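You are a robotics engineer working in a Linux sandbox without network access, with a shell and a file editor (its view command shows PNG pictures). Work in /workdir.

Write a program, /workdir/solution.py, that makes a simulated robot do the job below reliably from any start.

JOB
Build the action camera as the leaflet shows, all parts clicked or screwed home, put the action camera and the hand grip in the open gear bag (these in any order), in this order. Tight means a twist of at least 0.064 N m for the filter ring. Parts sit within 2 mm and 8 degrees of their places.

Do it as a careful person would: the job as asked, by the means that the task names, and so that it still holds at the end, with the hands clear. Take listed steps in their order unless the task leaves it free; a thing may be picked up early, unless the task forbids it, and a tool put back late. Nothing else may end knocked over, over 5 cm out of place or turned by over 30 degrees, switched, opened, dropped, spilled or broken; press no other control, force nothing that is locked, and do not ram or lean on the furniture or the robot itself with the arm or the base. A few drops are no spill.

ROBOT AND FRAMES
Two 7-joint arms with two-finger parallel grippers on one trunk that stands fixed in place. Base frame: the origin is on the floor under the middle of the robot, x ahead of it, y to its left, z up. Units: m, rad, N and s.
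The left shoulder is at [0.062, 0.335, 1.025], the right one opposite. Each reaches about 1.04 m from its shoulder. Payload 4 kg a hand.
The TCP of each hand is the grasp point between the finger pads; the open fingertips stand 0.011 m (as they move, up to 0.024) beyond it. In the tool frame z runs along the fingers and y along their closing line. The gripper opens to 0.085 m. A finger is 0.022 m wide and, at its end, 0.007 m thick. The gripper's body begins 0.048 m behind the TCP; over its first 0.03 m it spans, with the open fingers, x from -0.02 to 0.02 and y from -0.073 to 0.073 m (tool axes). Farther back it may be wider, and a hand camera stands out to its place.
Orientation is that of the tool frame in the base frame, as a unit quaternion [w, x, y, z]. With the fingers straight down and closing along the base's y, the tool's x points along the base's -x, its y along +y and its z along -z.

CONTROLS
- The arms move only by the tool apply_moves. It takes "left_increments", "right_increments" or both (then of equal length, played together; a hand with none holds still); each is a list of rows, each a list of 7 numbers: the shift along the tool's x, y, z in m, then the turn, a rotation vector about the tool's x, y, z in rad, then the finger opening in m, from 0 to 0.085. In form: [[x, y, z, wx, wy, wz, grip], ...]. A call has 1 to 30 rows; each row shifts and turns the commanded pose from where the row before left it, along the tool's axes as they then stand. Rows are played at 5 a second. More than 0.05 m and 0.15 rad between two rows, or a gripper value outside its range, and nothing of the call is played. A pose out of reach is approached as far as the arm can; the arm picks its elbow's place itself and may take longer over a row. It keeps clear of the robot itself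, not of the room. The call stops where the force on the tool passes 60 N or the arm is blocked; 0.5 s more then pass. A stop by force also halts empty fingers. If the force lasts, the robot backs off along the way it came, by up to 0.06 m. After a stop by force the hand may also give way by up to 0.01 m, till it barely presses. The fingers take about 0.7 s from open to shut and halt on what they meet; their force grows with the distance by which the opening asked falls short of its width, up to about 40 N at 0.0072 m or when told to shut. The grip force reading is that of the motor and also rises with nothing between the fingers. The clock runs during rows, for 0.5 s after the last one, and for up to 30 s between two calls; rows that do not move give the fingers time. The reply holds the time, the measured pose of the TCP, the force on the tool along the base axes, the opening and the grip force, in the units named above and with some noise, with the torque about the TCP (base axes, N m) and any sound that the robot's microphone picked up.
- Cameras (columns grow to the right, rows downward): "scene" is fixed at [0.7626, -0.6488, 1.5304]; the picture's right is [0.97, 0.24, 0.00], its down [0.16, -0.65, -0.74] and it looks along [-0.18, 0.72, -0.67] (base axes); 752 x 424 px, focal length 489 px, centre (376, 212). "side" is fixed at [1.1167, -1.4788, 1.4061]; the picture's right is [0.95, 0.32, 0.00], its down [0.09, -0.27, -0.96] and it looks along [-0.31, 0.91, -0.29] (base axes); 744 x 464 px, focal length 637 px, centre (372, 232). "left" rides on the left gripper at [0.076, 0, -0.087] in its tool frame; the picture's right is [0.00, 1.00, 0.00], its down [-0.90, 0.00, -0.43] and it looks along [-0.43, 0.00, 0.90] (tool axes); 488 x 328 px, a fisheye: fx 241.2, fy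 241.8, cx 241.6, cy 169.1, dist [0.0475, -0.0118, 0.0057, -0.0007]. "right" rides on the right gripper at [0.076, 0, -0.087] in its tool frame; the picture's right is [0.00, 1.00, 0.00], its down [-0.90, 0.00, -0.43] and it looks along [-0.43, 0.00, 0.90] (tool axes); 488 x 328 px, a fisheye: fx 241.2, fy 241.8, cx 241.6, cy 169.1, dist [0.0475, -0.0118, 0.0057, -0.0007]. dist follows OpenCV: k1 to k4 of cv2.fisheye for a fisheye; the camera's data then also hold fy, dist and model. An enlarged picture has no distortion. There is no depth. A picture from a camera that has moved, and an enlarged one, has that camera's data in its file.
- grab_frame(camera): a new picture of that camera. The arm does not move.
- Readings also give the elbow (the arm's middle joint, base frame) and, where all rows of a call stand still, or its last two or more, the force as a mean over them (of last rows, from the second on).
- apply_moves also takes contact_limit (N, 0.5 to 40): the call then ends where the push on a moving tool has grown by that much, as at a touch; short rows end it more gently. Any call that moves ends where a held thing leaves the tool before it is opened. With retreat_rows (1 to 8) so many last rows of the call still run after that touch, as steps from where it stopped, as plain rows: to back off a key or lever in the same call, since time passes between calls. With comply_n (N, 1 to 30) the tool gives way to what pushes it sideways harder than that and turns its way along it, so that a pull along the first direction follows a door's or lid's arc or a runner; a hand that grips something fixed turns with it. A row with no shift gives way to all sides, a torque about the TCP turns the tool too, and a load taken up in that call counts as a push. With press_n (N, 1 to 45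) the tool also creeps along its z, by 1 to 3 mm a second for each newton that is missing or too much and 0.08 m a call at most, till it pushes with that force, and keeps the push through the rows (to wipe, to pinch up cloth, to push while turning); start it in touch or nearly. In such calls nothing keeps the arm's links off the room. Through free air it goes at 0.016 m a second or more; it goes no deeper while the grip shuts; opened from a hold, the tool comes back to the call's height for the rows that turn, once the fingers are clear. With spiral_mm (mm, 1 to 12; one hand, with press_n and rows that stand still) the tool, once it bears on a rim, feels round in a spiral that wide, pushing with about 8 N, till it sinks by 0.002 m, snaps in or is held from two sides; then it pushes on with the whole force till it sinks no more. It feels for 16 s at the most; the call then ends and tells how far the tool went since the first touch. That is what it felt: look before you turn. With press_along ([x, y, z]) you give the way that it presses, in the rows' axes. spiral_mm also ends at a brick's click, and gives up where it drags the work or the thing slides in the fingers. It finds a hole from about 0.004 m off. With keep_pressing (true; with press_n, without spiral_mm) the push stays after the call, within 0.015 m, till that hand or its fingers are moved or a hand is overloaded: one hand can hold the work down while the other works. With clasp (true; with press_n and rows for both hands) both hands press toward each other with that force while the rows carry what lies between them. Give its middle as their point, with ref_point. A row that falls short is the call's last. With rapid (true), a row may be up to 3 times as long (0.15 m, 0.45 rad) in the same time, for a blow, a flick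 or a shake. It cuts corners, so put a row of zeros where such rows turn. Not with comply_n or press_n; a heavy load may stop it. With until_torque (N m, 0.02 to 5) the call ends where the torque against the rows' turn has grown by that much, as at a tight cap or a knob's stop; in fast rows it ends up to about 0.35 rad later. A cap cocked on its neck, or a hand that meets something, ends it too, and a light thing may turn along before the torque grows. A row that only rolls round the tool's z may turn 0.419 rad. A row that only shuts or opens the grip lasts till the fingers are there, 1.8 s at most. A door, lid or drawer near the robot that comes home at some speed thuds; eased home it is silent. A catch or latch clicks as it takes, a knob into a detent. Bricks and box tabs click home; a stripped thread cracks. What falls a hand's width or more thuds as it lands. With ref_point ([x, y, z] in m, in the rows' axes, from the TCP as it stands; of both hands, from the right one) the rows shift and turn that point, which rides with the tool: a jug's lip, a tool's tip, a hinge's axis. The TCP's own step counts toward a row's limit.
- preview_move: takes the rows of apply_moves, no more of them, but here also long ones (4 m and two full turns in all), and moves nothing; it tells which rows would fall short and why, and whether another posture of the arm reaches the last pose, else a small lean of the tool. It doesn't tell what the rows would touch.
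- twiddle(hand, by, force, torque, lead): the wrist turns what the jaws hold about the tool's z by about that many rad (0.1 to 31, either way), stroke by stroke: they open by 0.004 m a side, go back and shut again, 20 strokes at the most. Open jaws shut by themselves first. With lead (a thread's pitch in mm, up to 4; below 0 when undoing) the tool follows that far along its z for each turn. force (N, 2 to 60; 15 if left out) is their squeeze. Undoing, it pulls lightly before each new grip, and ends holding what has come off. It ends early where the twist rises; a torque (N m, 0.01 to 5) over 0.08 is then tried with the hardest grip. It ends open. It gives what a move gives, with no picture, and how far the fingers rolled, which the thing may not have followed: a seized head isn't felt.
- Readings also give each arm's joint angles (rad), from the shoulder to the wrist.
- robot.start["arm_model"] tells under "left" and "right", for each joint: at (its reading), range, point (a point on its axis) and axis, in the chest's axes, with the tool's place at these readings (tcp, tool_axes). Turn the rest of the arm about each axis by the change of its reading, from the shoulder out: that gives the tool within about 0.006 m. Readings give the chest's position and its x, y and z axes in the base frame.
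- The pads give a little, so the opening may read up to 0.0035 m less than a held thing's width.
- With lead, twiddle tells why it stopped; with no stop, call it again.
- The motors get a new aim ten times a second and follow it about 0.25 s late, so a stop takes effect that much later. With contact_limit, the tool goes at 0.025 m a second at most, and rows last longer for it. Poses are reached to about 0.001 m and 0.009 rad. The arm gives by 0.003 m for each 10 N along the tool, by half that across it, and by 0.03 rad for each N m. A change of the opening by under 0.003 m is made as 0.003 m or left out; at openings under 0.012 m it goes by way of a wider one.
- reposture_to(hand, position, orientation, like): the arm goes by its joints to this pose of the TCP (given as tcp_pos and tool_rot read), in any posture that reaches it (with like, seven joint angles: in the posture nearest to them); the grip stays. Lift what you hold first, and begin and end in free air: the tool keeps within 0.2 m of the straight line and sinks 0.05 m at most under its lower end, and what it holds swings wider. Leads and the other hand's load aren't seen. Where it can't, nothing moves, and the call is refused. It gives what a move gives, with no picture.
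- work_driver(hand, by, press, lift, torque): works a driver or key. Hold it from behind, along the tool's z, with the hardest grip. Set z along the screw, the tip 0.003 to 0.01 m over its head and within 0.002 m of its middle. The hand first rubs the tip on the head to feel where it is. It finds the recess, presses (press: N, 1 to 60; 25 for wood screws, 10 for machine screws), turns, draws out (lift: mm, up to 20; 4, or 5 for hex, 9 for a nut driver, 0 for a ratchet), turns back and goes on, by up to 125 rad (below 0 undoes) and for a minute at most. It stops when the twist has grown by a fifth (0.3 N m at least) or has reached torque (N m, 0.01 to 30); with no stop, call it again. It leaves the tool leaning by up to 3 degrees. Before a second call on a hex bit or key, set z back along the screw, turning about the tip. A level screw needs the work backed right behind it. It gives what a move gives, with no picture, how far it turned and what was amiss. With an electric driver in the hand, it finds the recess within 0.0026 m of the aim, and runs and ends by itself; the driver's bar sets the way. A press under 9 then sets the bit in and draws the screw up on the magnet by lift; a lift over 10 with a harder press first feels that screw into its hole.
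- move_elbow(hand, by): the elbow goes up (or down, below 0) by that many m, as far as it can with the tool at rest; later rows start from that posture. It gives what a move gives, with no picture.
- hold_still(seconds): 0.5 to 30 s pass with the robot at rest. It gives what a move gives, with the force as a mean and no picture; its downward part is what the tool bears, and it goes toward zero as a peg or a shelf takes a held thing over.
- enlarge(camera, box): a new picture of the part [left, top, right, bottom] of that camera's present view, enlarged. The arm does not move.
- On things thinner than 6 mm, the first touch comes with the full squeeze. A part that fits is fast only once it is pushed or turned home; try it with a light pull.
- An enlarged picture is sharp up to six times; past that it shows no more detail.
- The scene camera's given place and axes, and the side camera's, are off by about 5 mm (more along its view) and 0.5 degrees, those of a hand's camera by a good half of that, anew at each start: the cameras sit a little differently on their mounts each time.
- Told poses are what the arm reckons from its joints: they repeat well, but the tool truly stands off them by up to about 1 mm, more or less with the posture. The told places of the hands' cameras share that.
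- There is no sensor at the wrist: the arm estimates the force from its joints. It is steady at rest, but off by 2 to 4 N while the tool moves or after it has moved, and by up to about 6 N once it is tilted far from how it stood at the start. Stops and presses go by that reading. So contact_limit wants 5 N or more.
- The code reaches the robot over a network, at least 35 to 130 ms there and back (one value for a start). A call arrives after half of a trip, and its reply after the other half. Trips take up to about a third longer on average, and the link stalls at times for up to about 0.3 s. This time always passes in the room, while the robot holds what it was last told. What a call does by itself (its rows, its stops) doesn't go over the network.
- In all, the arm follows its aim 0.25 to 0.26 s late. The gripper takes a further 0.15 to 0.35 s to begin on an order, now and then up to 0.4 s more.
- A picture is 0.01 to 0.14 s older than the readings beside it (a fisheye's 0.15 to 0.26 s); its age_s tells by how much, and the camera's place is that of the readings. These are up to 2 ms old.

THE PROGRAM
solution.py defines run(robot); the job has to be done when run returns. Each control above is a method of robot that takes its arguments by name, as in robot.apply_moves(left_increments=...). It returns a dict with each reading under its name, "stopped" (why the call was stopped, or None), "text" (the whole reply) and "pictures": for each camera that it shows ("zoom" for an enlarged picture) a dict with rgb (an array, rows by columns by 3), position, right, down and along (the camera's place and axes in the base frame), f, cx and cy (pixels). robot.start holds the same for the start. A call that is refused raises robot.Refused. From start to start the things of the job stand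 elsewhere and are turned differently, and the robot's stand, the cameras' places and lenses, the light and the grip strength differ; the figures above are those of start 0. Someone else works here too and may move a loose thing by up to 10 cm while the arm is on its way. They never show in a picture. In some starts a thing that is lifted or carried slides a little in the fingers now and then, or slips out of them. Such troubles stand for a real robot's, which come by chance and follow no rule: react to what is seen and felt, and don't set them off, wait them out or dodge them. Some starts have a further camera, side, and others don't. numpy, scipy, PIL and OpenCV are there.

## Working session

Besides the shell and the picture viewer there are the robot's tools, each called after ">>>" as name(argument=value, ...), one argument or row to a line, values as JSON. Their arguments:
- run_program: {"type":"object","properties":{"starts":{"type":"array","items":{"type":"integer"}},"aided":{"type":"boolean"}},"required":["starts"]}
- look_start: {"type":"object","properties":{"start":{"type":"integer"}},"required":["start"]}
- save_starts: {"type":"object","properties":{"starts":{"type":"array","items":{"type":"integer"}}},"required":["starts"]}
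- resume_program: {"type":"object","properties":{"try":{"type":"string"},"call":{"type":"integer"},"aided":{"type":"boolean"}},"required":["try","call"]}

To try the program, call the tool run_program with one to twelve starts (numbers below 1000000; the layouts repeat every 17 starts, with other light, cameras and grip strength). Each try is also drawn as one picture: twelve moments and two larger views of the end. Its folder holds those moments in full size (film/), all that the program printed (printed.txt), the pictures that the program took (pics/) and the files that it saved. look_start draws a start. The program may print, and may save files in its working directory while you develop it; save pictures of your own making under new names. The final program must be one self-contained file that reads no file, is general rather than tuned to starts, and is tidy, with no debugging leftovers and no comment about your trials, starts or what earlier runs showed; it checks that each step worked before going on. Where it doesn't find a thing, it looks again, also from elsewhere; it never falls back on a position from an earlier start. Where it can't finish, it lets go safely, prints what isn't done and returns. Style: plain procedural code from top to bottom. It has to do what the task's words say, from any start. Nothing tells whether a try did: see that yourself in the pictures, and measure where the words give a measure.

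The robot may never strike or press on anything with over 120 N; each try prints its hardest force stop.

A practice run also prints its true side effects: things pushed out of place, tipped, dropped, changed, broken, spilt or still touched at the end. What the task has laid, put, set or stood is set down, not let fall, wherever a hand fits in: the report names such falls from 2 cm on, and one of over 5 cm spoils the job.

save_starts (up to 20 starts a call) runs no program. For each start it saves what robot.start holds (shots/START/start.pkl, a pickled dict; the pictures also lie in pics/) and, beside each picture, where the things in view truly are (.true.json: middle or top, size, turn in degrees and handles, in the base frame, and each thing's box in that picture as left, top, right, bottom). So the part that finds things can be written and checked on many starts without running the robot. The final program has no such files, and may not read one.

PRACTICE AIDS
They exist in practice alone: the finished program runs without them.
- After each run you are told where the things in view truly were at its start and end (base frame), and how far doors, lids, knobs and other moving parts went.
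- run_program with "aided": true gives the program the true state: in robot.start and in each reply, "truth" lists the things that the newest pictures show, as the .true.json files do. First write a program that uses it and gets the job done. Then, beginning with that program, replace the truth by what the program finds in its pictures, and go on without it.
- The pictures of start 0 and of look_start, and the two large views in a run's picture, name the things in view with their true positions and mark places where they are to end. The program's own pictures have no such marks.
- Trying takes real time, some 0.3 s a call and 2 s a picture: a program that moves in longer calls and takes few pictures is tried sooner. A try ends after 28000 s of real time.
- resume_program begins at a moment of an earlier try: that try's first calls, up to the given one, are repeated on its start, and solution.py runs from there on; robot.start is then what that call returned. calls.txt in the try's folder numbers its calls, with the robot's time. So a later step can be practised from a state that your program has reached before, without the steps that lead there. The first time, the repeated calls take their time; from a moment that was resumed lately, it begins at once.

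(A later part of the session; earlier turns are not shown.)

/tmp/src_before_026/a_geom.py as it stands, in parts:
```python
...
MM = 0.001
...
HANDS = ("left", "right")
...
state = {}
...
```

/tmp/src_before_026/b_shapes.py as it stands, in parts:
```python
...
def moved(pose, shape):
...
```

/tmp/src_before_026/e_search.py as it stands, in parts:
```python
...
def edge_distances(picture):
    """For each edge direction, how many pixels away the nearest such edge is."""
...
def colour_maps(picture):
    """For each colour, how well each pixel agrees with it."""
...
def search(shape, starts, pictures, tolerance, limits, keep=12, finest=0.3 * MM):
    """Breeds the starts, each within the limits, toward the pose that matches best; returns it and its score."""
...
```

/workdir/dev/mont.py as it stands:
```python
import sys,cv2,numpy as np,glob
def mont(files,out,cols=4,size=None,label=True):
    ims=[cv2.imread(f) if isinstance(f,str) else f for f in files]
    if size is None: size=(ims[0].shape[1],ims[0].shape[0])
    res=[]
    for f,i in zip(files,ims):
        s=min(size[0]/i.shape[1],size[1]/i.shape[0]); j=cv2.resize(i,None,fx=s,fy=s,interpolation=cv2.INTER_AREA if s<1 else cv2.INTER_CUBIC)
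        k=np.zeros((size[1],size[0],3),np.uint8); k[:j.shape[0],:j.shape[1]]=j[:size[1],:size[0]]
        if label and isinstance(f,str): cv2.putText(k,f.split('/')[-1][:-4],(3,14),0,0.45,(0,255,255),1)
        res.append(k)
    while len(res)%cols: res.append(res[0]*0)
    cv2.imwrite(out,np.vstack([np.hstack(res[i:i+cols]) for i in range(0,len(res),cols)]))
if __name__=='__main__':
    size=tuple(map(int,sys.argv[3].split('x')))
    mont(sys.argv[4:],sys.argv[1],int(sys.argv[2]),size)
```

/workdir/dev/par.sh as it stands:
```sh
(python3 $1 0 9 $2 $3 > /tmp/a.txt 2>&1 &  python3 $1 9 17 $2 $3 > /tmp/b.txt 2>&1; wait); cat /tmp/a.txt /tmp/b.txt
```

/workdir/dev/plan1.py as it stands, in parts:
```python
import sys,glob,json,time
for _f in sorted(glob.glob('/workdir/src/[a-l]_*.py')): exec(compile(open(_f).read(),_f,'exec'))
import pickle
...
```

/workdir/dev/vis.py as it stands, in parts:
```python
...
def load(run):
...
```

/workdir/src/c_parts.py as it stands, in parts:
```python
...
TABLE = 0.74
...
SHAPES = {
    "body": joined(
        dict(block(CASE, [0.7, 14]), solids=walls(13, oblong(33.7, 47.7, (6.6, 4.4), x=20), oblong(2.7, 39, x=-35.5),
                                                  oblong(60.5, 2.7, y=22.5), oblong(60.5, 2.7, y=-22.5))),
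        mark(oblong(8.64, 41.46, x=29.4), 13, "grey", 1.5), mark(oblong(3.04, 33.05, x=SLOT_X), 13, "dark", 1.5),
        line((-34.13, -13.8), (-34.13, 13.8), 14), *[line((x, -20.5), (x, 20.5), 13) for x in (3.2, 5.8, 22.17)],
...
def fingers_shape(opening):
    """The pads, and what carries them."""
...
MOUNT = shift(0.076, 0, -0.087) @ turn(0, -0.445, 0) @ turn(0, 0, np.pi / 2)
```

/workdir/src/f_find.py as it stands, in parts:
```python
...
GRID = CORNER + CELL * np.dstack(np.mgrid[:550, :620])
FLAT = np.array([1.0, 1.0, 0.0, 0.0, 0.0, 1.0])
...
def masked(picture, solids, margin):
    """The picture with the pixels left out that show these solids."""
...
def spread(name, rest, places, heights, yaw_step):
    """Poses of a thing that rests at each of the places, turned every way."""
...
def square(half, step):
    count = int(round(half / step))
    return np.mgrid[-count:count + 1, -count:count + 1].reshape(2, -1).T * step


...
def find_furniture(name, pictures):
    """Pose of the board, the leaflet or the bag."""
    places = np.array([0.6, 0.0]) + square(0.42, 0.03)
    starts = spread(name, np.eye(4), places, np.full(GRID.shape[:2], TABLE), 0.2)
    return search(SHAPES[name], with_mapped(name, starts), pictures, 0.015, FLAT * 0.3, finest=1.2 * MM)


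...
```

>>> run_program(
  starts=[119,120,121,122,123,124,125,126,127,128,129,130],
  aided=true,
)

```text
start 119: the program ran to its end; ended at 1496 s after 744 calls; force stops 0; side effects: none; picture: runs/027_start119/film.png
truly, at the start (base frame, m): action camera middle [0.629, -0.033, 0.756], turned 123.0 degrees; memory card middle [0.541, 0.088, 0.761], turned -45.0 degrees; camera battery middle [0.531, 0.244, 0.752], turned 129.0 degrees; lens module middle [0.704, 0.006, 0.766], turned -73.0 degrees; front cover middle [0.754, -0.132, 0.76], turned 141.0 degrees; filter ring middle [0.626, -0.131, 0.754], turned -45.0 degrees; lens cap middle [0.691, -0.196, 0.754], turned -45.0 degrees; shutter cap middle [0.572, -0.094, 0.753], turned -160.0 degrees; open gear bag middle [0.654, 0.35, 0.794]; hand grip middle [0.429, 0.061, 0.798], turned 2.0 degrees
truly, at the end (base frame, m): action camera middle [0.656, 0.352, 0.748], turned -134.0 degrees; memory card middle [0.636, 0.331, 0.757], turned -134.0 degrees; camera battery middle [0.647, 0.342, 0.757], turned -134.0 degrees; lens module middle [0.667, 0.363, 0.763], turned 45.0 degrees; front cover middle [0.656, 0.352, 0.766], turned -134.0 degrees; filter ring middle [0.667, 0.363, 0.778], turned -41.0 degrees; lens cap middle [0.667, 0.363, 0.781], turned 63.0 degrees; shutter cap middle [0.642, 0.338, 0.777], turned -67.0 degrees; open gear bag middle [0.654, 0.35, 0.794]; hand grip middle [0.62, 0.387, 0.79], turned 138.0 degrees; cabin door lever middle [0.608, 0.695, 1.021], turned to -0.0 degrees (shut 0.0, open 40.0)
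truly, parts that move: cabin door lever turns from 0 (shut) to 40 (open) degrees: -0 at the start, -0 to -0 on the way, -0 at the end
INJECT lens module <610.5,13.3,788.2 y-165.1 t0.3>
lens module: the lens module slipped out of the fingers
INJECT front cover <615.8,-52.0,789.2 y-150.1 t0.0>
front cover: the front cover slipped out of the fingers
INJECT front cover <614.9,-52.9,778.4 y-150.5 t0.0>
front cover: the front cover slipped out of the fingers
filter ring: stopped in row 2 (right hand): the held thing left the tool; the commanded pose is now the measured one
filter ring: the body isn't where it was seen
done
calls 744 pics 175 time 1496.0 cpu 203 rss 319

start 120: the program ran to its end; ended at 1415 s after 635 calls; force stops 0; side effects: none; picture: runs/027_start120/film.png
truly, at the start (base frame, m): action camera middle [0.52, -0.122, 0.756], turned -7.0 degrees; memory card middle [0.506, 0.053, 0.761], turned -45.0 degrees; camera battery middle [0.387, 0.132, 0.747], turned -30.0 degrees; lens module middle [0.62, 0.025, 0.764], turned -106.0 degrees; front cover middle [0.663, -0.13, 0.76], turned 106.0 degrees; filter ring middle [0.59, -0.166, 0.754], turned -45.0 degrees; lens cap middle [0.655, -0.231, 0.754], turned -45.0 degrees; shutter cap middle [0.707, -0.18, 0.753], turned 34.0 degrees; open gear bag middle [0.619, 0.315, 0.794]; hand grip middle [0.498, 0.207, 0.789], turned -66.0 degrees; small work board middle [0.566, -0.071, 0.749], turned -45.0 degrees
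truly, at the end (base frame, m): action camera middle [0.531, -0.055, 0.756], turned 34.0 degrees; memory card middle [0.554, -0.038, 0.765], turned 34.0 degrees; camera battery middle [0.542, -0.047, 0.765], turned 34.0 degrees; lens module middle [0.518, -0.063, 0.771], turned -147.0 degrees; front cover middle [0.531, -0.055, 0.774], turned 33.0 degrees; filter ring middle [0.463, -0.001, 0.763], turned -116.0 degrees; lens cap middle [0.656, -0.231, 0.754], turned -45.0 degrees; shutter cap middle [0.708, -0.18, 0.753], turned 34.0 degrees; open gear bag middle [0.619, 0.315, 0.794]; hand grip middle [0.498, 0.207, 0.789], turned -66.0 degrees
truly, parts that move: cabin door lever turns from 0 (shut) to 40 (open) degrees: -0 at the start, -0 to -0 on the way, -0 at the end
INJECT battery <411.1,115.6,768.9 y148.5 t85.7>
battery: the battery slipped out of the fingers
INJECT battery <430.3,109.3,778.5 y-59.9 t56.2>
battery: the battery slipped out of the fingers
INJECT filter ring <502.2,-69.2,803.2 y2.6 t0.3>
filter ring: the filter ring slipped out of the fingers
filter ring: the filter ring doesn't go in
filter ring: the filter ring isn't where it was seen
filter ring: the filter ring isn't to be seen
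filter ring: the filter ring isn't to be seen
filter ring: the arm fell short
filter ring: row 1 steps farther than a row can; nothing moved
filter ring: row 1 steps farther than a row can; nothing moved
filter ring: row 1 steps farther than a row can; nothing moved
filter ring: row 1 steps farther than a row can; nothing moved
row 1 steps farther than a row can; nothing moved
not done: fit the filter ring, fit the lens cap, fit the shutter cap, pack the body, pack the hand grip
calls 635 pics 169 time 1414.4 cpu 242 rss 283

start 121: the program ran to its end; ended at 1037 s after 567 calls; force stops 1, the hardest at 60 N; side effects: none; picture: runs/027_start121/film.png
truly, at the start (base frame, m): action camera middle [0.362, -0.054, 0.756], turned -18.0 degrees; memory card middle [0.445, 0.08, 0.761], turned -90.0 degrees; camera battery middle [0.392, 0.087, 0.761], turned 6.0 degrees; lens module middle [0.476, 0.023, 0.767], turned 171.0 degrees; front cover middle [0.417, -0.207, 0.76], turned 95.0 degrees; filter ring middle [0.34, -0.175, 0.754], turned 20.0 degrees; lens cap middle [0.413, -0.132, 0.754], turned 87.0 degrees; shutter cap middle [0.431, -0.035, 0.753], turned 165.0 degrees; open gear bag middle [0.71, 0.185, 0.794]; hand grip middle [0.55, 0.129, 0.789], turned 17.0 degrees
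truly, at the end (base frame, m): action camera middle [0.713, 0.185, 0.748], turned -1.0 degrees; memory card middle [0.742, 0.185, 0.757], turned -1.0 degrees; camera battery middle [0.727, 0.185, 0.757], turned -2.0 degrees; lens module middle [0.698, 0.185, 0.763], turned 178.0 degrees; front cover middle [0.713, 0.185, 0.766], turned -1.0 degrees; filter ring middle [0.698, 0.185, 0.778], turned 66.0 degrees; lens cap middle [0.698, 0.185, 0.781], turned 135.0 degrees; shutter cap middle [0.733, 0.185, 0.777], turned -171.0 degrees; open gear bag middle [0.71, 0.185, 0.794]; hand grip middle [0.713, 0.235, 0.79], turned 93.0 degrees
truly, parts that move: cabin door lever turns from 0 (shut) to 40 (open) degrees: -0 at the start, -0 to -0 on the way, -0 at the end
INJECT memory card <439.7,-18.0,784.6 y125.7 t0.2>
memory card: the memory card slipped out of the fingers
memory card: stopped in row 1 (left hand): the force on the tool passed its limit at 60 N (the readings are from after the stop); the commanded pose is now the measured one
INJECT hand grip <575.7,132.9,776.8 y115.4 t0.3>
hand grip: the hand grip slipped out of the fingers
done
calls 567 pics 143 time 1036.7 cpu 146 rss 280

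start 122: the program ran to its end; ended at 691 s after 251 calls; force stops 0; side effects: none; picture: runs/027_start122/film.png
truly, at the start (base frame, m): action camera middle [0.651, -0.074, 0.756], turned -71.0 degrees; memory card middle [0.58, 0.053, 0.761], turned -46.0 degrees; camera battery middle [0.465, 0.065, 0.761], turned 126.0 degrees; lens module middle [0.584, -0.001, 0.767], turned 13.0 degrees; front cover middle [0.732, -0.127, 0.76], turned 19.0 degrees; filter ring middle [0.663, -0.167, 0.754], turned -46.0 degrees; lens cap middle [0.727, -0.233, 0.754], turned -46.0 degrees; shutter cap middle [0.568, -0.093, 0.753], turned 102.0 degrees; open gear bag middle [0.69, 0.315, 0.794]; hand grip middle [0.423, 0.126, 0.789], turned 1.0 degrees; small work board middle [0.639, -0.071, 0.749], turned -46.0 degrees
truly, at the end (base frame, m): action camera middle [0.652, -0.073, 0.756], turned -70.0 degrees; memory card middle [0.663, -0.101, 0.765], turned -70.0 degrees; camera battery middle [0.657, -0.086, 0.765], turned 110.0 degrees; lens module middle [0.642, -0.052, 0.776], turned 20.0 degrees; front cover middle [0.732, -0.127, 0.76], turned 19.0 degrees; filter ring middle [0.663, -0.167, 0.754], turned -46.0 degrees; lens cap middle [0.727, -0.233, 0.754], turned -46.0 degrees; shutter cap middle [0.568, -0.093, 0.753], turned 102.0 degrees; open gear bag middle [0.69, 0.315, 0.794]; hand grip middle [0.423, 0.126, 0.789], turned 1.0 degrees; cabin door lever middle [0.644, 0.66, 1.021], turned to -0.0 degrees (shut 0.0, open 40.0)
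truly, parts that move: cabin door lever turns from 0 (shut) to 40 (open) degrees: -0 at the start, -0 to -0 on the way, -0 at the end
INJECT memory card <581.8,54.6,796.0 y134.0 t0.1>
memory card: the memory card slipped out of the fingers
INJECT lens module <658.0,-82.1,789.7 y103.1 t0.5>
lens module: the lens module slipped out of the fingers
lens module: the body isn't where it was seen
lens module: the body isn't to be seen
lens module: the body isn't to be seen
lens module: the body isn't to be seen
lens module: the body isn't to be seen
lens module: the body isn't to be seen
lens module: the body isn't to be seen
lens module: the body isn't to be seen
lens module: the body isn't to be seen
not done: fit the lens module, fit the front cover, fit the filter ring, fit the lens cap, fit the shutter cap, pack the body, pack the hand grip
calls 251 pics 82 time 690.8 cpu 192 rss 310

start 123: the program ran to its end; ended at 1093 s after 544 calls; force stops 0; side effects: none; picture: runs/027_start123/film.png
truly, at the start (base frame, m): action camera middle [0.541, -0.101, 0.756], turned 25.0 degrees; memory card middle [0.541, 0.018, 0.761], turned -45.0 degrees; camera battery middle [0.605, 0.08, 0.752], turned 81.0 degrees; lens module middle [0.63, -0.029, 0.767], turned 55.0 degrees; front cover middle [0.714, -0.17, 0.76], turned -45.0 degrees; filter ring middle [0.626, -0.202, 0.754], turned -45.0 degrees; lens cap middle [0.699, -0.262, 0.754], turned -9.0 degrees; shutter cap middle [0.624, -0.091, 0.753], turned 178.0 degrees; open gear bag middle [0.654, 0.28, 0.794]; hand grip middle [0.393, -0.088, 0.789], turned -30.0 degrees; small work board middle [0.601, -0.106, 0.749], turned -45.0 degrees
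truly, at the end (base frame, m): action camera middle [0.655, 0.278, 0.748], turned 45.0 degrees; memory card middle [0.677, 0.299, 0.757], turned -135.0 degrees; camera battery middle [0.666, 0.288, 0.757], turned -136.0 degrees; lens module middle [0.644, 0.267, 0.763], turned 43.0 degrees; front cover middle [0.655, 0.278, 0.766], turned 44.0 degrees; filter ring middle [0.644, 0.267, 0.778], turned -29.0 degrees; lens cap middle [0.645, 0.267, 0.782], turned 142.0 degrees; shutter cap middle [0.67, 0.292, 0.777], turned 19.0 degrees; open gear bag middle [0.654, 0.28, 0.794]; hand grip middle [0.625, 0.31, 0.79], turned 70.0 degrees; cabin door lever middle [0.608, 0.624, 1.021], turned to -0.0 degrees (shut 0.0, open 40.0); cabin door middle [0.404, 0.828, 0.999], turned to 0.0 degrees (shut 0.0, open 100.0)
truly, parts that move: cabin door lever turns from 0 (shut) to 40 (open) degrees: -0 at the start, -0 to -0 on the way, -0 at the end; cabin door turns from 0 (shut) to 100 (open) degrees: 0 at the start, 0 to 0 on the way, 0 at the end
INJECT front cover <651.7,-119.6,769.7 y-19.8 t0.2>
front cover: the front cover slipped out of the fingers
shutter cap: the shutter cap isn't where it was seen
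INJECT body <539.4,-92.0,765.5 y-78.7 t0.2>
body: the body slipped out of the fingers
done
calls 544 pics 132 time 1093.2 cpu 136 rss 305

start 124: the program ran to its end; ended at 1041 s after 544 calls; force stops 0; side effects: none; picture: runs/027_start124/film.png
truly, at the start (base frame, m): action camera middle [0.443, -0.03, 0.756], turned 178.0 degrees; memory card middle [0.448, 0.079, 0.761], turned -88.0 degrees; camera battery middle [0.475, 0.127, 0.761], turned -155.0 degrees; lens module middle [0.299, 0.032, 0.764], turned -78.0 degrees; front cover middle [0.44, -0.126, 0.76], turned 154.0 degrees; filter ring middle [0.36, -0.138, 0.754], turned -88.0 degrees; lens cap middle [0.388, -0.228, 0.754], turned -111.0 degrees; shutter cap middle [0.349, -0.081, 0.753], turned 122.0 degrees; open gear bag middle [0.71, 0.185, 0.794]; hand grip middle [0.414, 0.19, 0.798], turned -123.0 degrees; camera leaflet middle [0.657, -0.134, 0.873], turned -95.0 degrees; small work board middle [0.407, -0.052, 0.749], turned -88.0 degrees
truly, at the end (base frame, m): action camera middle [0.712, 0.185, 0.748], turned 178.0 degrees; memory card middle [0.682, 0.186, 0.757], turned -2.0 degrees; camera battery middle [0.698, 0.185, 0.757], turned 178.0 degrees; lens module middle [0.727, 0.184, 0.763], turned -2.0 degrees; front cover middle [0.712, 0.185, 0.766], turned 179.0 degrees; filter ring middle [0.727, 0.184, 0.778], turned -74.0 degrees; lens cap middle [0.727, 0.184, 0.781], turned -58.0 degrees; shutter cap middle [0.692, 0.185, 0.777], turned 178.0 degrees; open gear bag middle [0.71, 0.185, 0.794]; hand grip middle [0.712, 0.242, 0.79], turned 124.0 degrees
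truly, parts that move: cabin door lever turns from 0 (shut) to 40 (open) degrees: -0 at the start, -0 to -0 on the way, -0 at the end
memory card: the leaflet isn't to be seen
memory card: the leaflet isn't to be seen
INJECT battery <385.2,21.1,788.6 y4.5 t0.3>
battery: the battery slipped out of the fingers
INJECT hand grip <437.4,161.8,767.1 y132.0 t0.3>
hand grip: the hand grip slipped out of the fingers
done
calls 544 pics 129 time 1041.3 cpu 120 rss 268

start 125: the program ran to its end; ended at 1393 s after 641 calls; force stops 0; side effects: none; picture: runs/027_start125/film.png
truly, at the start (base frame, m): action camera middle [0.648, -0.139, 0.756], turned 45.0 degrees; memory card middle [0.612, 0.019, 0.761], turned -44.0 degrees; camera battery middle [0.46, 0.047, 0.758], turned 77.0 degrees; lens module middle [0.551, -0.096, 0.767], turned -76.0 degrees; front cover middle [0.788, -0.166, 0.76], turned -44.0 degrees; filter ring middle [0.7, -0.199, 0.754], turned -44.0 degrees; lens cap middle [0.766, -0.263, 0.754], turned -44.0 degrees; shutter cap middle [0.678, -0.068, 0.753], turned 135.0 degrees; open gear bag middle [0.725, 0.28, 0.794]; hand grip middle [0.537, 0.049, 0.798], turned 30.0 degrees; small work board middle [0.674, -0.104, 0.749], turned -44.0 degrees
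truly, at the end (base frame, m): action camera middle [0.728, 0.281, 0.748], turned 46.0 degrees; memory card middle [0.748, 0.303, 0.757], turned -134.0 degrees; camera battery middle [0.738, 0.291, 0.757], turned 46.0 degrees; lens module middle [0.717, 0.27, 0.763], turned -136.0 degrees; front cover middle [0.728, 0.281, 0.766], turned 45.0 degrees; filter ring middle [0.717, 0.27, 0.778], turned -13.0 degrees; lens cap middle [0.717, 0.27, 0.781], turned 107.0 degrees; shutter cap middle [0.742, 0.295, 0.778], turned -8.0 degrees; open gear bag middle [0.725, 0.28, 0.794]; hand grip middle [0.689, 0.32, 0.79], turned 40.0 degrees; cabin door lever middle [0.679, 0.624, 1.021], turned to -0.0 degrees (shut 0.0, open 40.0)
truly, parts that move: cabin door lever turns from 0 (shut) to 40 (open) degrees: -0 at the start, -0 to -0 on the way, -0 at the end
INJECT lens module <563.3,-88.6,774.1 y74.7 t0.2>
lens module: the lens module slipped out of the fingers
lens module: the body isn't where it was seen
INJECT front cover <725.4,-130.3,762.2 y-19.0 t2.0>
front cover: the front cover slipped out of the fingers
INJECT hand grip <541.5,48.1,765.1 y118.4 t0.0>
hand grip: the hand grip slipped out of the fingers
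done
calls 641 pics 158 time 1393.4 cpu 187 rss 315

start 126: the program ran to its end; ended at 2662 s after 1571 calls; force stops 0; side effects: none; picture: runs/027_start126/film.png
truly, at the start (base frame, m): action camera middle [0.359, 0.015, 0.756], turned 168.0 degrees; memory card middle [0.445, 0.08, 0.761], turned -90.0 degrees; camera battery middle [0.566, 0.174, 0.752], turned -45.0 degrees; lens module middle [0.493, -0.201, 0.767], turned -177.0 degrees; front cover middle [0.435, -0.175, 0.76], turned -90.0 degrees; filter ring middle [0.337, -0.131, 0.754], turned -7.0 degrees; lens cap middle [0.35, -0.227, 0.754], turned -90.0 degrees; shutter cap middle [0.415, -0.04, 0.753], turned -131.0 degrees; open gear bag middle [0.71, 0.185, 0.794]; hand grip middle [0.423, 0.259, 0.757], turned 1.0 degrees; small work board middle [0.4, -0.05, 0.749], turned -90.0 degrees; camera leaflet middle [0.669, -0.114, 0.873], turned -90.0 degrees
truly, at the end (base frame, m): action camera middle [0.407, -0.13, 0.756], turned 3.0 degrees; memory card middle [0.437, -0.129, 0.765], turned -177.0 degrees; camera battery middle [0.421, -0.13, 0.765], turned -177.0 degrees; lens module middle [0.392, -0.131, 0.771], turned 2.0 degrees; front cover middle [0.407, -0.13, 0.774], turned 3.0 degrees; filter ring middle [0.392, -0.131, 0.786], turned -114.0 degrees; lens cap middle [0.358, -0.207, 0.754], turned -122.0 degrees; shutter cap middle [0.415, -0.04, 0.753], turned -131.0 degrees; open gear bag middle [0.71, 0.185, 0.794]; hand grip middle [0.423, 0.259, 0.757], turned 1.0 degrees
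truly, parts that move: cabin door lever turns from 0 (shut) to 40 (open) degrees: -0 at the start, -0 to -0 on the way, -0 at the end
INJECT front cover <344.9,-13.9,800.0 y-178.7 t0.5>
front cover: the front cover slipped out of the fingers
INJECT filter ring <398.2,18.3,805.5 y31.6 t0.1>
filter ring: the filter ring slipped out of the fingers
filter ring: the body isn't where it was seen
lens cap: the lens cap can't be got at
lens cap: the lens cap can't be got at
lens cap: the lens cap can't be got at
lens cap: the lens cap can't be got at
lens cap: the lens cap can't be got at
lens cap: the lens cap can't be got at
lens cap: the lens cap can't be got at
lens cap: the lens cap can't be got at
lens cap: the lens cap can't be got at
lens cap: the lens cap can't be got at
not done: fit the lens cap, fit the shutter cap, pack the body, pack the hand grip
calls 1571 pics 430 time 2662.3 cpu 419 rss 318

start 127: the program ran to its end; ended at 1808 s after 849 calls; force stops 0; side effects: none; picture: runs/027_start127/film.png
truly, at the start (base frame, m): action camera middle [0.668, -0.1, 0.756], turned -72.0 degrees; memory card middle [0.612, 0.018, 0.761], turned -45.0 degrees; camera battery middle [0.489, 0.052, 0.761], turned -58.0 degrees; lens module middle [0.599, -0.186, 0.764], turned 52.0 degrees; front cover middle [0.785, -0.17, 0.76], turned -45.0 degrees; filter ring middle [0.706, -0.173, 0.754], turned 120.0 degrees; lens cap middle [0.762, -0.267, 0.754], turned -45.0 degrees; shutter cap middle [0.707, -0.239, 0.753], turned 13.0 degrees; open gear bag middle [0.725, 0.28, 0.794]; hand grip middle [0.474, -0.108, 0.789], turned -17.0 degrees; small work board middle [0.672, -0.106, 0.749], turned -45.0 degrees
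truly, at the end (base frame, m): action camera middle [0.725, 0.284, 0.748], turned -132.0 degrees; memory card middle [0.707, 0.263, 0.757], turned -132.0 degrees; camera battery middle [0.716, 0.274, 0.757], turned -132.0 degrees; lens module middle [0.736, 0.296, 0.763], turned -132.0 degrees; front cover middle [0.725, 0.284, 0.766], turned -132.0 degrees; filter ring middle [0.736, 0.296, 0.778], turned -23.0 degrees; lens cap middle [0.736, 0.296, 0.781], turned -56.0 degrees; shutter cap middle [0.712, 0.269, 0.777], turned 43.0 degrees; open gear bag middle [0.725, 0.28, 0.794]; hand grip middle [0.689, 0.316, 0.79], turned -177.0 degrees; cabin door lever middle [0.679, 0.624, 1.021], turned to -0.0 degrees (shut 0.0, open 40.0)
truly, parts that move: cabin door lever turns from 0 (shut) to 40 (open) degrees: -0 at the start, -0 to -0 on the way, -0 at the end
INJECT battery <588.5,-20.5,774.1 y-15.9 t0.3>
battery: the battery slipped out of the fingers
INJECT front cover <784.9,-167.2,765.3 y-44.6 t0.1>
front cover: the front cover slipped out of the fingers
INJECT filter ring <677.5,-85.3,761.0 y15.9 t0.3>
filter ring: the filter ring slipped out of the fingers
shutter cap: the shutter cap slipped out of the fingers
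hand grip: the hand grip slipped out of the fingers
hand grip: the hand grip slipped out of the fingers
done
calls 849 pics 215 time 1807.9 cpu 287 rss 319

start 128: the program ran to its end; ended at 1418 s after 733 calls; force stops 0; side effects: none; picture: runs/027_start128/film.png
truly, at the start (base frame, m): action camera middle [0.575, -0.042, 0.756], turned -101.0 degrees; memory card middle [0.541, 0.018, 0.761], turned -45.0 degrees; camera battery middle [0.528, 0.128, 0.756], turned 139.0 degrees; lens module middle [0.519, -0.151, 0.767], turned -67.0 degrees; front cover middle [0.714, -0.17, 0.76], turned -45.0 degrees; filter ring middle [0.588, -0.18, 0.754], turned 83.0 degrees; lens cap middle [0.691, -0.267, 0.754], turned -45.0 degrees; shutter cap middle [0.626, -0.121, 0.753], turned -26.0 degrees; open gear bag middle [0.654, 0.28, 0.794]; hand grip middle [0.524, 0.06, 0.798], turned 81.0 degrees; small work board middle [0.601, -0.106, 0.749], turned -45.0 degrees
truly, at the end (base frame, m): action camera middle [0.653, 0.281, 0.748], turned 43.0 degrees; memory card middle [0.674, 0.3, 0.757], turned 43.0 degrees; camera battery middle [0.663, 0.29, 0.757], turned -137.0 degrees; lens module middle [0.642, 0.27, 0.763], turned -137.0 degrees; front cover middle [0.653, 0.281, 0.766], turned 44.0 degrees; filter ring middle [0.642, 0.27, 0.778], turned -119.0 degrees; lens cap middle [0.642, 0.27, 0.781], turned 87.0 degrees; shutter cap middle [0.668, 0.295, 0.777], turned -3.0 degrees; open gear bag middle [0.654, 0.28, 0.794]; hand grip middle [0.622, 0.315, 0.79], turned 106.0 degrees; cabin door lever middle [0.608, 0.624, 1.021], turned to -0.0 degrees (shut 0.0, open 40.0); cabin door middle [0.404, 0.828, 0.999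], turned to 0.0 degrees (shut 0.0, open 100.0)
truly, parts that move: cabin door lever turns from 0 (shut) to 40 (open) degrees: -0 at the start, -0 to -0 on the way, -0 at the end; cabin door turns from 0 (shut) to 100 (open) degrees: 0 at the start, 0 to 0 on the way, 0 at the end
INJECT battery <579.0,-21.1,774.4 y79.7 t0.2>
battery: the battery slipped out of the fingers
INJECT front cover <601.6,-104.8,788.9 y-88.9 t0.3>
front cover: the front cover slipped out of the fingers
INJECT lens cap <543.7,-113.7,802.5 y-2.5 t0.1>
lens cap: the lens cap slipped out of the fingers
lens cap: the lens cap doesn't go in
done
calls 733 pics 172 time 1418.5 cpu 201 rss 313

start 129: the program ran to its end; ended at 1165 s after 551 calls; force stops 0; side effects: none; picture: runs/027_start129/film.png
truly, at the start (base frame, m): action camera middle [0.446, -0.054, 0.756], turned 123.0 degrees; memory card middle [0.545, 0.08, 0.761], turned -90.0 degrees; camera battery middle [0.349, 0.092, 0.752], turned -150.0 degrees; lens module middle [0.575, 0.02, 0.767], turned 24.0 degrees; front cover middle [0.535, -0.175, 0.76], turned -90.0 degrees; filter ring middle [0.475, -0.162, 0.754], turned -136.0 degrees; lens cap middle [0.465, -0.234, 0.754], turned 17.0 degrees; shutter cap middle [0.532, -0.045, 0.753], turned 151.0 degrees; open gear bag middle [0.81, 0.185, 0.794]; hand grip middle [0.458, 0.221, 0.789], turned -173.0 degrees; small work board middle [0.5, -0.05, 0.749], turned -90.0 degrees
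truly, at the end (base frame, m): action camera middle [0.757, 0.141, 0.759], turned -6.0 degrees; memory card middle [0.782, 0.14, 0.775], turned 176.0 degrees; camera battery middle [0.768, 0.142, 0.771], turned 174.0 degrees; lens module middle [0.738, 0.145, 0.77], turned -7.0 degrees; front cover middle [0.753, 0.145, 0.777], turned -6.0 degrees; filter ring middle [0.735, 0.148, 0.784], turned -170.0 degrees; lens cap middle [0.734, 0.149, 0.787], turned 127.0 degrees; shutter cap middle [0.769, 0.145, 0.792], turned -52.0 degrees; open gear bag middle [0.817, 0.178, 0.781]; hand grip middle [0.458, 0.221, 0.789], turned -173.0 degrees
truly, parts that move: cabin door lever turns from 0 (shut) to 40 (open) degrees: -0 at the start, -0 to -0 on the way, -0 at the end; cabin door turns from 0 (shut) to 100 (open) degrees: 0 at the start, 0 to 0 on the way, 0 at the end
INJECT lens cap <549.7,-154.4,760.4 y4.6 t0.2>
lens cap: the lens cap slipped out of the fingers
INJECT body <747.5,150.9,878.1 y-11.5 t3.0>
body: the body slipped out of the fingers
body: the bag isn't where it was seen
body: the bag isn't where it was seen
body: the bag isn't where it was seen
body: the body isn't where it was seen
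body: the body isn't to be seen
body: the body isn't to be seen
body: the body isn't to be seen
body: the body isn't to be seen
body: the body isn't to be seen
not done: pack the body, pack the hand grip
calls 551 pics 148 time 1164.8 cpu 190 rss 285

start 130: the program ran to its end; ended at 1334 s after 660 calls; force stops 0; side effects: none; picture: runs/027_start130/film.png
truly, at the start (base frame, m): action camera middle [0.652, -0.044, 0.756], turned -45.0 degrees; memory card middle [0.606, 0.094, 0.761], turned -45.0 degrees; camera battery middle [0.664, 0.13, 0.747], turned 37.0 degrees; lens module middle [0.685, 0.013, 0.767], turned -37.0 degrees; front cover middle [0.779, -0.093, 0.76], turned -45.0 degrees; filter ring middle [0.699, -0.098, 0.754], turned -18.0 degrees; lens cap middle [0.756, -0.19, 0.754], turned -45.0 degrees; shutter cap middle [0.747, -0.142, 0.753], turned -166.0 degrees; open gear bag middle [0.725, 0.35, 0.794]; hand grip middle [0.584, 0.129, 0.798], turned 146.0 degrees
truly, at the end (base frame, m): action camera middle [0.728, 0.354, 0.748], turned -133.0 degrees; memory card middle [0.709, 0.333, 0.757], turned -133.0 degrees; camera battery middle [0.718, 0.343, 0.757], turned -133.0 degrees; lens module middle [0.739, 0.365, 0.763], turned -133.0 degrees; front cover middle [0.728, 0.354, 0.766], turned -133.0 degrees; filter ring middle [0.739, 0.365, 0.778], turned -86.0 degrees; lens cap middle [0.739, 0.365, 0.781], turned 31.0 degrees; shutter cap middle [0.715, 0.339, 0.777], turned -138.0 degrees; open gear bag middle [0.725, 0.35, 0.794]; hand grip middle [0.69, 0.387, 0.79], turned 93.0 degrees
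truly, parts that move: cabin door lever turns from 0 (shut) to 40 (open) degrees: -0 at the start, -0 to -0 on the way, -0 at the end
INJECT memory card <607.3,94.2,770.2 y134.6 t0.1>
memory card: the memory card slipped out of the fingers
memory card: the memory card isn't where it was seen
INJECT battery <622.5,139.9,769.0 y-157.8 t89.9>
battery: the battery slipped out of the fingers
INJECT shutter cap <709.0,-60.1,761.3 y24.2 t0.3>
shutter cap: the shutter cap slipped out of the fingers
done
calls 660 pics 161 time 1333.9 cpu 184 rss 285
```

```bash
cd /workdir; grep -n "find_furniture\|MISHAP\|calibrate" runs/027_start124/log.txt | head -24 | cut -c1-150; echo; n=$(grep -n "60 N" runs/027_start121/log.txt | head -1 | cut -d: -f1); sed -n "$((n-12)),$((n+6))p" runs/027_start121/log.txt | cut -c1-200
```

```text
3:[10] 28s  find_furniture board [pic1,pic2,pic3,pic4] = [<653.1,-165.2,740.0 y85.4 t0.0>,0.512]   1.7s
4:[10] 28s  find_furniture leaflet [pic1,pic2,pic3,pic4] = [<783.6,84.7,740.0 y101.0 t0.0>,0.002]   2.2s
5:[10] 28s  MISHAP the leaflet isn't to be seen
8:[19] 51s  find_furniture board [pic5,pic6,pic7,pic8] = [<653.8,-165.0,740.0 y85.5 t0.0>,0.526]   1.6s
9:[19] 51s  find_furniture leaflet [pic5,pic6,pic7,pic8] = [<777.0,71.7,740.0 y98.4 t0.0>,-0.020]   2.3s
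10:[19] 51s  MISHAP the leaflet isn't to be seen
13:[28] 74s  find_furniture board [pic9,pic10,pic11,pic12] = [<404.7,-49.6,740.0 y92.2 t0.0>,0.747]   1.6s
14:[28] 74s  find_furniture leaflet [pic9,pic10,pic11,pic12] = [<560.2,-124.8,740.0 y-94.5 t0.0>,1.049]   2.3s
15:[28] 74s  find_furniture bag [pic9,pic10,pic11,pic12] = [<707.8,188.8,740.0 y90.0 t0.0>,0.352]   1.3s
17:[41] 98s  calibrate =  [ 0.91 -1.65 -3.03] [ 0.09 -0.09  0.08]  0.5s
18:[57] 127s  calibrate =  [ 1.65  0.13 -1.29] [ 0.12 -0.21  0.13]  0.6s
19:[57] 127s  find_furniture board [pic9,pic10,pic11,pic12] = [<406.4,-51.7,740.0 y91.9 t0.0>,0.750]   1.8s
20:[57] 127s  find_furniture leaflet [pic9,pic10,pic11,pic12] = [<560.9,-124.6,740.0 y-94.6 t0.0>,1.099]   2.3s
21:[57] 127s  find_furniture bag [pic9,pic10,pic11,pic12] = [<711.3,186.9,740.0 y89.5 t0.0>,0.368]   1.7s
58:[105] 226s   MISHAP the battery slipped out of the fingers
59:[105] 226s  MISHAP the battery slipped out of the fingers
62:[116] 248s  find_furniture board [pic32,pic33,pic34,pic35] = [<406.2,-50.8,740.0 y91.8 t0.0>,0.791]   1.6s
63:[116] 248s  find_furniture leaflet [pic32,pic33,pic34,pic35] = [<560.8,-125.0,740.0 y-94.6 t0.0>,1.059]   2.2s
64:[116] 248s  find_furniture bag [pic32,pic33,pic34,pic35] = [<711.2,186.9,740.0 y89.8 t0.0>,0.373]   1.3s
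317:[493] 901s   MISHAP the hand grip slipped out of the fingers
318:[493] 901s  MISHAP the hand grip slipped out of the fingers
321:[504] 922s  find_furniture board [pic119,pic120,pic121,pic122] = [<406.8,-52.6,740.0 y92.1 t0.0>,0.893]   1.6s
322:[504] 922s  find_furniture leaflet [pic119,pic120,pic121,pic122] = [<561.5,-124.7,740.0 y-94.7 t0.0>,1.027]   2.4s
323:[504] 922s  find_furniture bag [pic119,pic120,pic121,pic122] = [<710.9,186.9,740.0 y89.6 t0.0>,0.358]   1.4s

[89] 200s     measure_grip pic29 = True d=[-0.9  -0.02 -0.14] r=[0.01 0.39 0.  ] [0.11, 0.86, 0.11, 0.14, 0.21, 0.25, 0.29, 0.33, 0.29, 0.34, 0.16, 0.11, 0.09, 0.42, 0.42, 0.37, 0.32, 0.25, 0.16, 0.16
[90] 202s     settle [-0.7   0.33 -0.02] [ 0.14  0.   -0.09] calls 1
[91] 203s     guard <444.9,-38.6,776.1 y-29.9 t0.3> F [-1.5, -0.7, 1.3] Tz 0.12 w 0.0135 in body [72.47 40.81  0.09]
[92] 204s     guard STOP <444.9,-38.6,776.0 y-30.0 t0.3> F [-1.5, -0.8, 0.9] Tz 0.07 w 0.0135 in body [72.47 40.81 -0.01]
[95] 206s     measure shutter cap pic30 = True <444.6,-38.7,748.6 y-0.1 t0.0> d=[ 0.4  -0.6  -0.25] [0.84] 0.2s
[101] 217s   locate memory card =  <438.1,-16.6,749.3 y37.0 t90.0> true [0.431, -0.007, 0.75] 9.0 90 [0.69, 0.69, 0.75, 0.67] 2.9s
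[101] 217s   > pick memory card left 0.024 <-26.3,-12.3,12.0 y-57.3 t90.0>
[103] 224s    measure memory card pic34 = True <436.0,-18.0,748.0 y14.5 t90.0> d=[-2.04 -1.34 -1.3 ] [0.9] 0.2s
[105] 226s    guard <438.7,-1.4,777.1 y36.4 t32.9> F [-0.5, -1.2, -2.0] Tz 0.04 w 0.0355 
[107] 228s    settle [0.56 0.28 0.04] [ 0.04 -0.17 -0.2 ] calls 2
[109] 231s    guard STOP <439.3,-0.7,774.3 y36.2 t33.0> F [-0.2, -0.8, -0.3] Tz -0.1 w 0.0307 
[110] 232s    TRUTH moved memory card [0.431, -0.007, 0.75] -> [0.436, -0.016, 0.75] 9.0 90
[110] 232s    TEXT ['stops so far: 1, the hardest at 60 N', 'stopped in row 1 (left hand): the force on the tool passed its limit at 60 N (the readings are from after the stop); the commanded pose is 
[111] 233s    TEXT ['stops so far: 1, the hardest at 60 N']
[111] 233s    MISHAP stopped in row 1 (left hand): the force on the tool passed its limit at 60 N (the readings are from after the stop); the commanded pose is now the measured one
[111] 233s   MISHAP stopped in row 1 (left hand): the force on the tool passed its limit at 60 N (the readings are from after the stop); the commanded pose is now the measured one
[111] 233s  MISHAP stopped in row 1 (left hand): the force on the tool passed its limit at 60 N (the readings are from after the stop); the commanded pose is now the measured one
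[111] 233s > recover
[112] 234s  TEXT ['stops so far: 1, the hardest at 60 N']
```

```bash
cd /workdir; python3 dev/see.py 027_start124 4 380 1 2 3 4; cat dev/see.py | head -30
```

```text
# usage: see.py run out cols size n[:by] ...   overlays the last fit of each kind on picture n
import sys,pickle,glob,cv2,numpy as np
sys.path.insert(0,'/workdir/dev')
from mont import mont
for _f in sorted(glob.glob('/workdir/src/[a-f]_*.py')): exec(compile(open(_f).read(),_f,'exec'))
def loadrun(run):
    d=glob.glob(f'/workdir/runs/{run}*')[0]
    meta,fits=pickle.load(open(d+'/fits.pkl','rb'))
    files=sorted(glob.glob(d+'/pics/*_zoom.png'),key=lambda f:int(f.split('/')[-1].split('_')[0]))
    return d,meta,fits,files[len(files)-len(meta):]
def picture_of(meta,files,n):
    m=meta[n-1]; rgb=cv2.imread(files[n-1])[...,::-1]
    tint=m['tint'] if m['tint'] is not None else np.float32(1)
    return dict(m,rgb=rgb,image=(cv2.GaussianBlur(rgb.astype(np.float32),(0,0),0.7)/tint).astype(np.float32),blinds=[],free=np.ones(rgb.shape[:2],bool))
def draw(pic,fits,s=2,gamma=0.6):
    im=np.ascontiguousarray((255*(pic['rgb']/255.)**gamma).astype('uint8')[...,::-1]); im=cv2.resize(im,None,fx=s,fy=s,interpolation=cv2.INTER_CUBIC)
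    for f in fits:
        cam=f['tool']@f['mount']; view=inverse(cam)@f['pose']; e=visible_edges(f['shape'],inverse(view)[:3,3])
        e=e[~hidden(carry(f['pose'],e[:,:3]),cam[:3,3],f['blinds'],0.0005)]
        u=pixels(pic,carry(view,e[:,:3])); k=inside(pic,u,0); e=e[k]; u=u[k]
        if not len(u): continue
        n=unit(pixels(pic,carry(view,e[:,:3]+MM*e[:,3:6]))-u)[:,::-1]*(1,-1)
        o,t=edge_offsets(pic,u,n,1.0)
        for q,tt in zip(u,t): cv2.circle(im,tuple(int(v) for v in np.round(((q+.5)*s-.5)*16)),20,(0,255,0) if tt>0.4 else (0,0,255),-1,cv2.LINE_AA,4)
    cv2.putText(im,f"{pic['n']} "+' '.join(f"{f['by']} {f['share']:.2f}" for f in fits),(5,22),0,0.7,(0,255,255),2)
    return im
if __name__=='__main__':
    d,meta,fits,files=loadrun(sys.argv[1]); ims=[]
    for a in sys.argv[4:]:
        n=int(a.rstrip('-')); best={}
```

View /tmp/v.png

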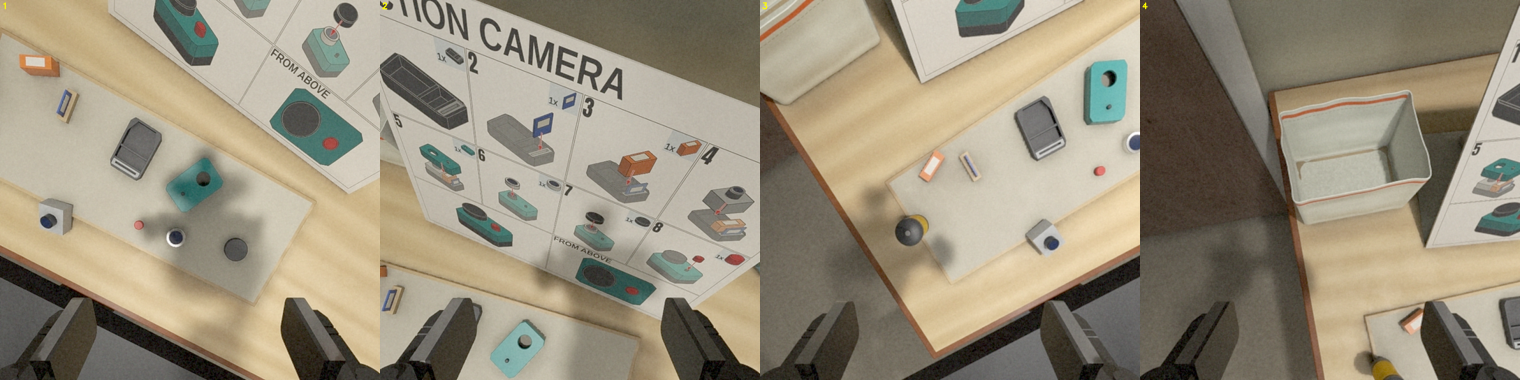

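```bash
cd /workdir/dev; cat > furn1.py <<'E'
import sys,glob,pickle,time,cv2,numpy as np
for _f in sorted(glob.glob('/workdir/src/[a-l]_*.py')): exec(compile(open(_f).read(),_f,'exec'))
runs=sorted(sum([glob.glob(f'/workdir/runs/{b}_*') for b in('020','024','025','026','027')],[]))
part=0 if sys.argv[1]=='0' else 1
for d in runs[part::2]:
    meta,_=pickle.load(open(d+'/fits.pkl','rb'))
    files=sorted(glob.glob(d+'/pics/*_zoom.png'),key=lambda f:int(f.split('/')[-1].split('_')[0]))
    final=meta[-1]['state']; tint=final['tint']; ref=next(m['state']['at'] for m in meta if 'shutter cap' in m['state']['at'] or 'battery' in m['state']['at'])
    state.update(mount={h:MOUNT for h in HANDS},at={},shapes=dict(SHAPES))
    pics=[]
    for m,f in zip(meta[:4],files):
        im=(cv2.GaussianBlur(cv2.imread(f)[...,::-1].astype(np.float32),(0,0),0.7)/tint[m['hand']]).astype(np.float32)
        bl=moved(m['tool'],fingers_shape(round(m['w'],4)))['solids']
        p=masked(dict(hand=m['hand'],tool=m['tool'],f=m['f'],centre=m['centre'],image=im,blinds=bl,free=np.ones(im.shape[:2],bool)),bl,1.5*MM)
        edge_distances(p); colour_maps(p); pics.append(p)
    out=d.split('/')[-1]
    def err(n,p): return np.linalg.norm((p-ref[n])[:3,3])*1e3
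    for n in('leaflet','board','bag'):
        p,s=find_furniture(n,pics); out+=f" {n} {s:.2f} e{err(n,p):.0f}"
        pics=[masked(q,moved(p,SHAPES[n])['solids'],2*MM) for q in pics]
    print(out,flush=True)
E
time sh par.sh furn1.py | awk '{e1=substr($4,2)+0; e2=substr($7,2)+0; e3=substr($10,2)+0; if(e1>8||e2>8||e3>10) print "BAD",$0; if($3<m1||!m1)m1=$3; if($6<m2||!m2)m2=$6; if($9<m3||!m3)m3=$9; n++} END{print n,m1,m2,m3}'
```

```text
BAD 024_start93 leaflet 0.01 e214 board 0.84 e3 bag 0.41 e5
BAD 027_start127 leaflet 0.05 e225 board 0.88 e5 bag 0.38 e2
BAD 020_start76 leaflet -0.00 e230 board 0.88 e2 bag 0.34 e4
BAD 025_start99 leaflet -0.02 e216 board 0.81 e4 bag 0.34 e0
BAD 026_start110 leaflet 0.04 e244 board 0.75 e3 bag 0.36 e2
60 -0.02 0.62 0.21
real	4m23.085s
user	8m32.779s
sys	0m2.177s
```

```bash
cd /workdir/dev; cat > furn2.py <<'E'
import sys,glob,pickle,time,cv2,numpy as np
for _f in sorted(glob.glob('/workdir/src/[a-l]_*.py')): exec(compile(open(_f).read(),_f,'exec'))
cases=[('027_start124','board'),('024_start93','leaflet'),('027_start127','leaflet'),('020_start76','leaflet'),('025_start99','leaflet'),('026_start110','leaflet')]
for r,n in cases[(sys.argv[1]!='0')::2]:
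    d='/workdir/runs/'+r
    meta,_=pickle.load(open(d+'/fits.pkl','rb'))
    files=sorted(glob.glob(d+'/pics/*_zoom.png'),key=lambda f:int(f.split('/')[-1].split('_')[0]))
    final=meta[-1]['state']; tint=final['tint']; ref=next(m['state']['at'] for m in meta if 'shutter cap' in m['state']['at'] or 'battery' in m['state']['at'])
    state.update(mount={h:MOUNT for h in HANDS},at={},shapes=dict(SHAPES))
    pics=[]
    for m,f in zip(meta[:4],files):
        im=(cv2.GaussianBlur(cv2.imread(f)[...,::-1].astype(np.float32),(0,0),0.7)/tint[m['hand']]).astype(np.float32)
        bl=moved(m['tool'],fingers_shape(round(m['w'],4)))['solids']
        p=masked(dict(hand=m['hand'],tool=m['tool'],f=m['f'],centre=m['centre'],image=im,blinds=bl,free=np.ones(im.shape[:2],bool)),bl,1.5*MM)
        edge_distances(p); colour_maps(p); pics.append(p)
    out=r+' '+n
    def err(p): return np.linalg.norm((p-ref[n])[:3,3])*1e3
    places = np.array([0.6, 0.0]) + square(0.42, 0.03)
    starts = spread(n, np.eye(4), places, np.full(GRID.shape[:2], TABLE), 0.2)
    for tol,keep in((0.015,12),(0.015,40),(0.01,12),(0.01,40),(0.007,40),(0.025,24)):
        t=time.process_time(); p,s=search(SHAPES[n],starts,pics,tol,FLAT*0.3,keep,1.2*MM); out+=f" | {tol},{keep}: {s:.2f} e{err(p):.0f} {time.process_time()-t:.1f}s"
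    print(out,flush=True)
E
sh par.sh furn2.py
```

```text
027_start124 board | 0.015,12: 0.51 e272 1.6s | 0.015,40: 0.75 e2 2.4s | 0.01,12: 0.53 e272 1.4s | 0.01,40: 0.53 e272 2.0s | 0.007,40: 0.51 e272 2.0s | 0.025,24: 0.76 e2 1.9s
027_start127 leaflet | 0.015,12: 0.05 e225 2.3s | 0.015,40: 0.20 e15 3.3s | 0.01,12: 0.20 e16 2.7s | 0.01,40: 0.20 e8 4.7s | 0.007,40: 0.20 e9 4.1s | 0.025,24: 0.05 e247 2.4s
025_start99 leaflet | 0.015,12: -0.02 e216 3.3s | 0.015,40: 0.32 e2 3.9s | 0.01,12: 0.33 e1 3.4s | 0.01,40: 0.33 e1 4.1s | 0.007,40: 0.32 e1 5.7s | 0.025,24: -0.01 e216 3.1s
024_start93 leaflet | 0.015,12: 0.01 e214 3.0s | 0.015,40: 0.20 e12 3.6s | 0.01,12: 0.20 e13 2.8s | 0.01,40: 0.20 e13 4.0s | 0.007,40: 0.20 e13 3.2s | 0.025,24: 0.02 e214 2.3s
020_start76 leaflet | 0.015,12: -0.00 e230 2.3s | 0.015,40: 0.19 e5 4.0s | 0.01,12: 0.14 e260 3.3s | 0.01,40: 0.19 e5 4.0s | 0.007,40: 0.19 e5 4.5s | 0.025,24: -0.00 e230 3.5s
026_start110 leaflet | 0.015,12: 0.04 e244 3.0s | 0.015,40: 0.20 e2 5.0s | 0.01,12: 0.06 e216 3.7s | 0.01,40: 0.20 e2 3.9s | 0.007,40: 0.20 e2 3.3s | 0.025,24: 0.05 e216 3.1s
```

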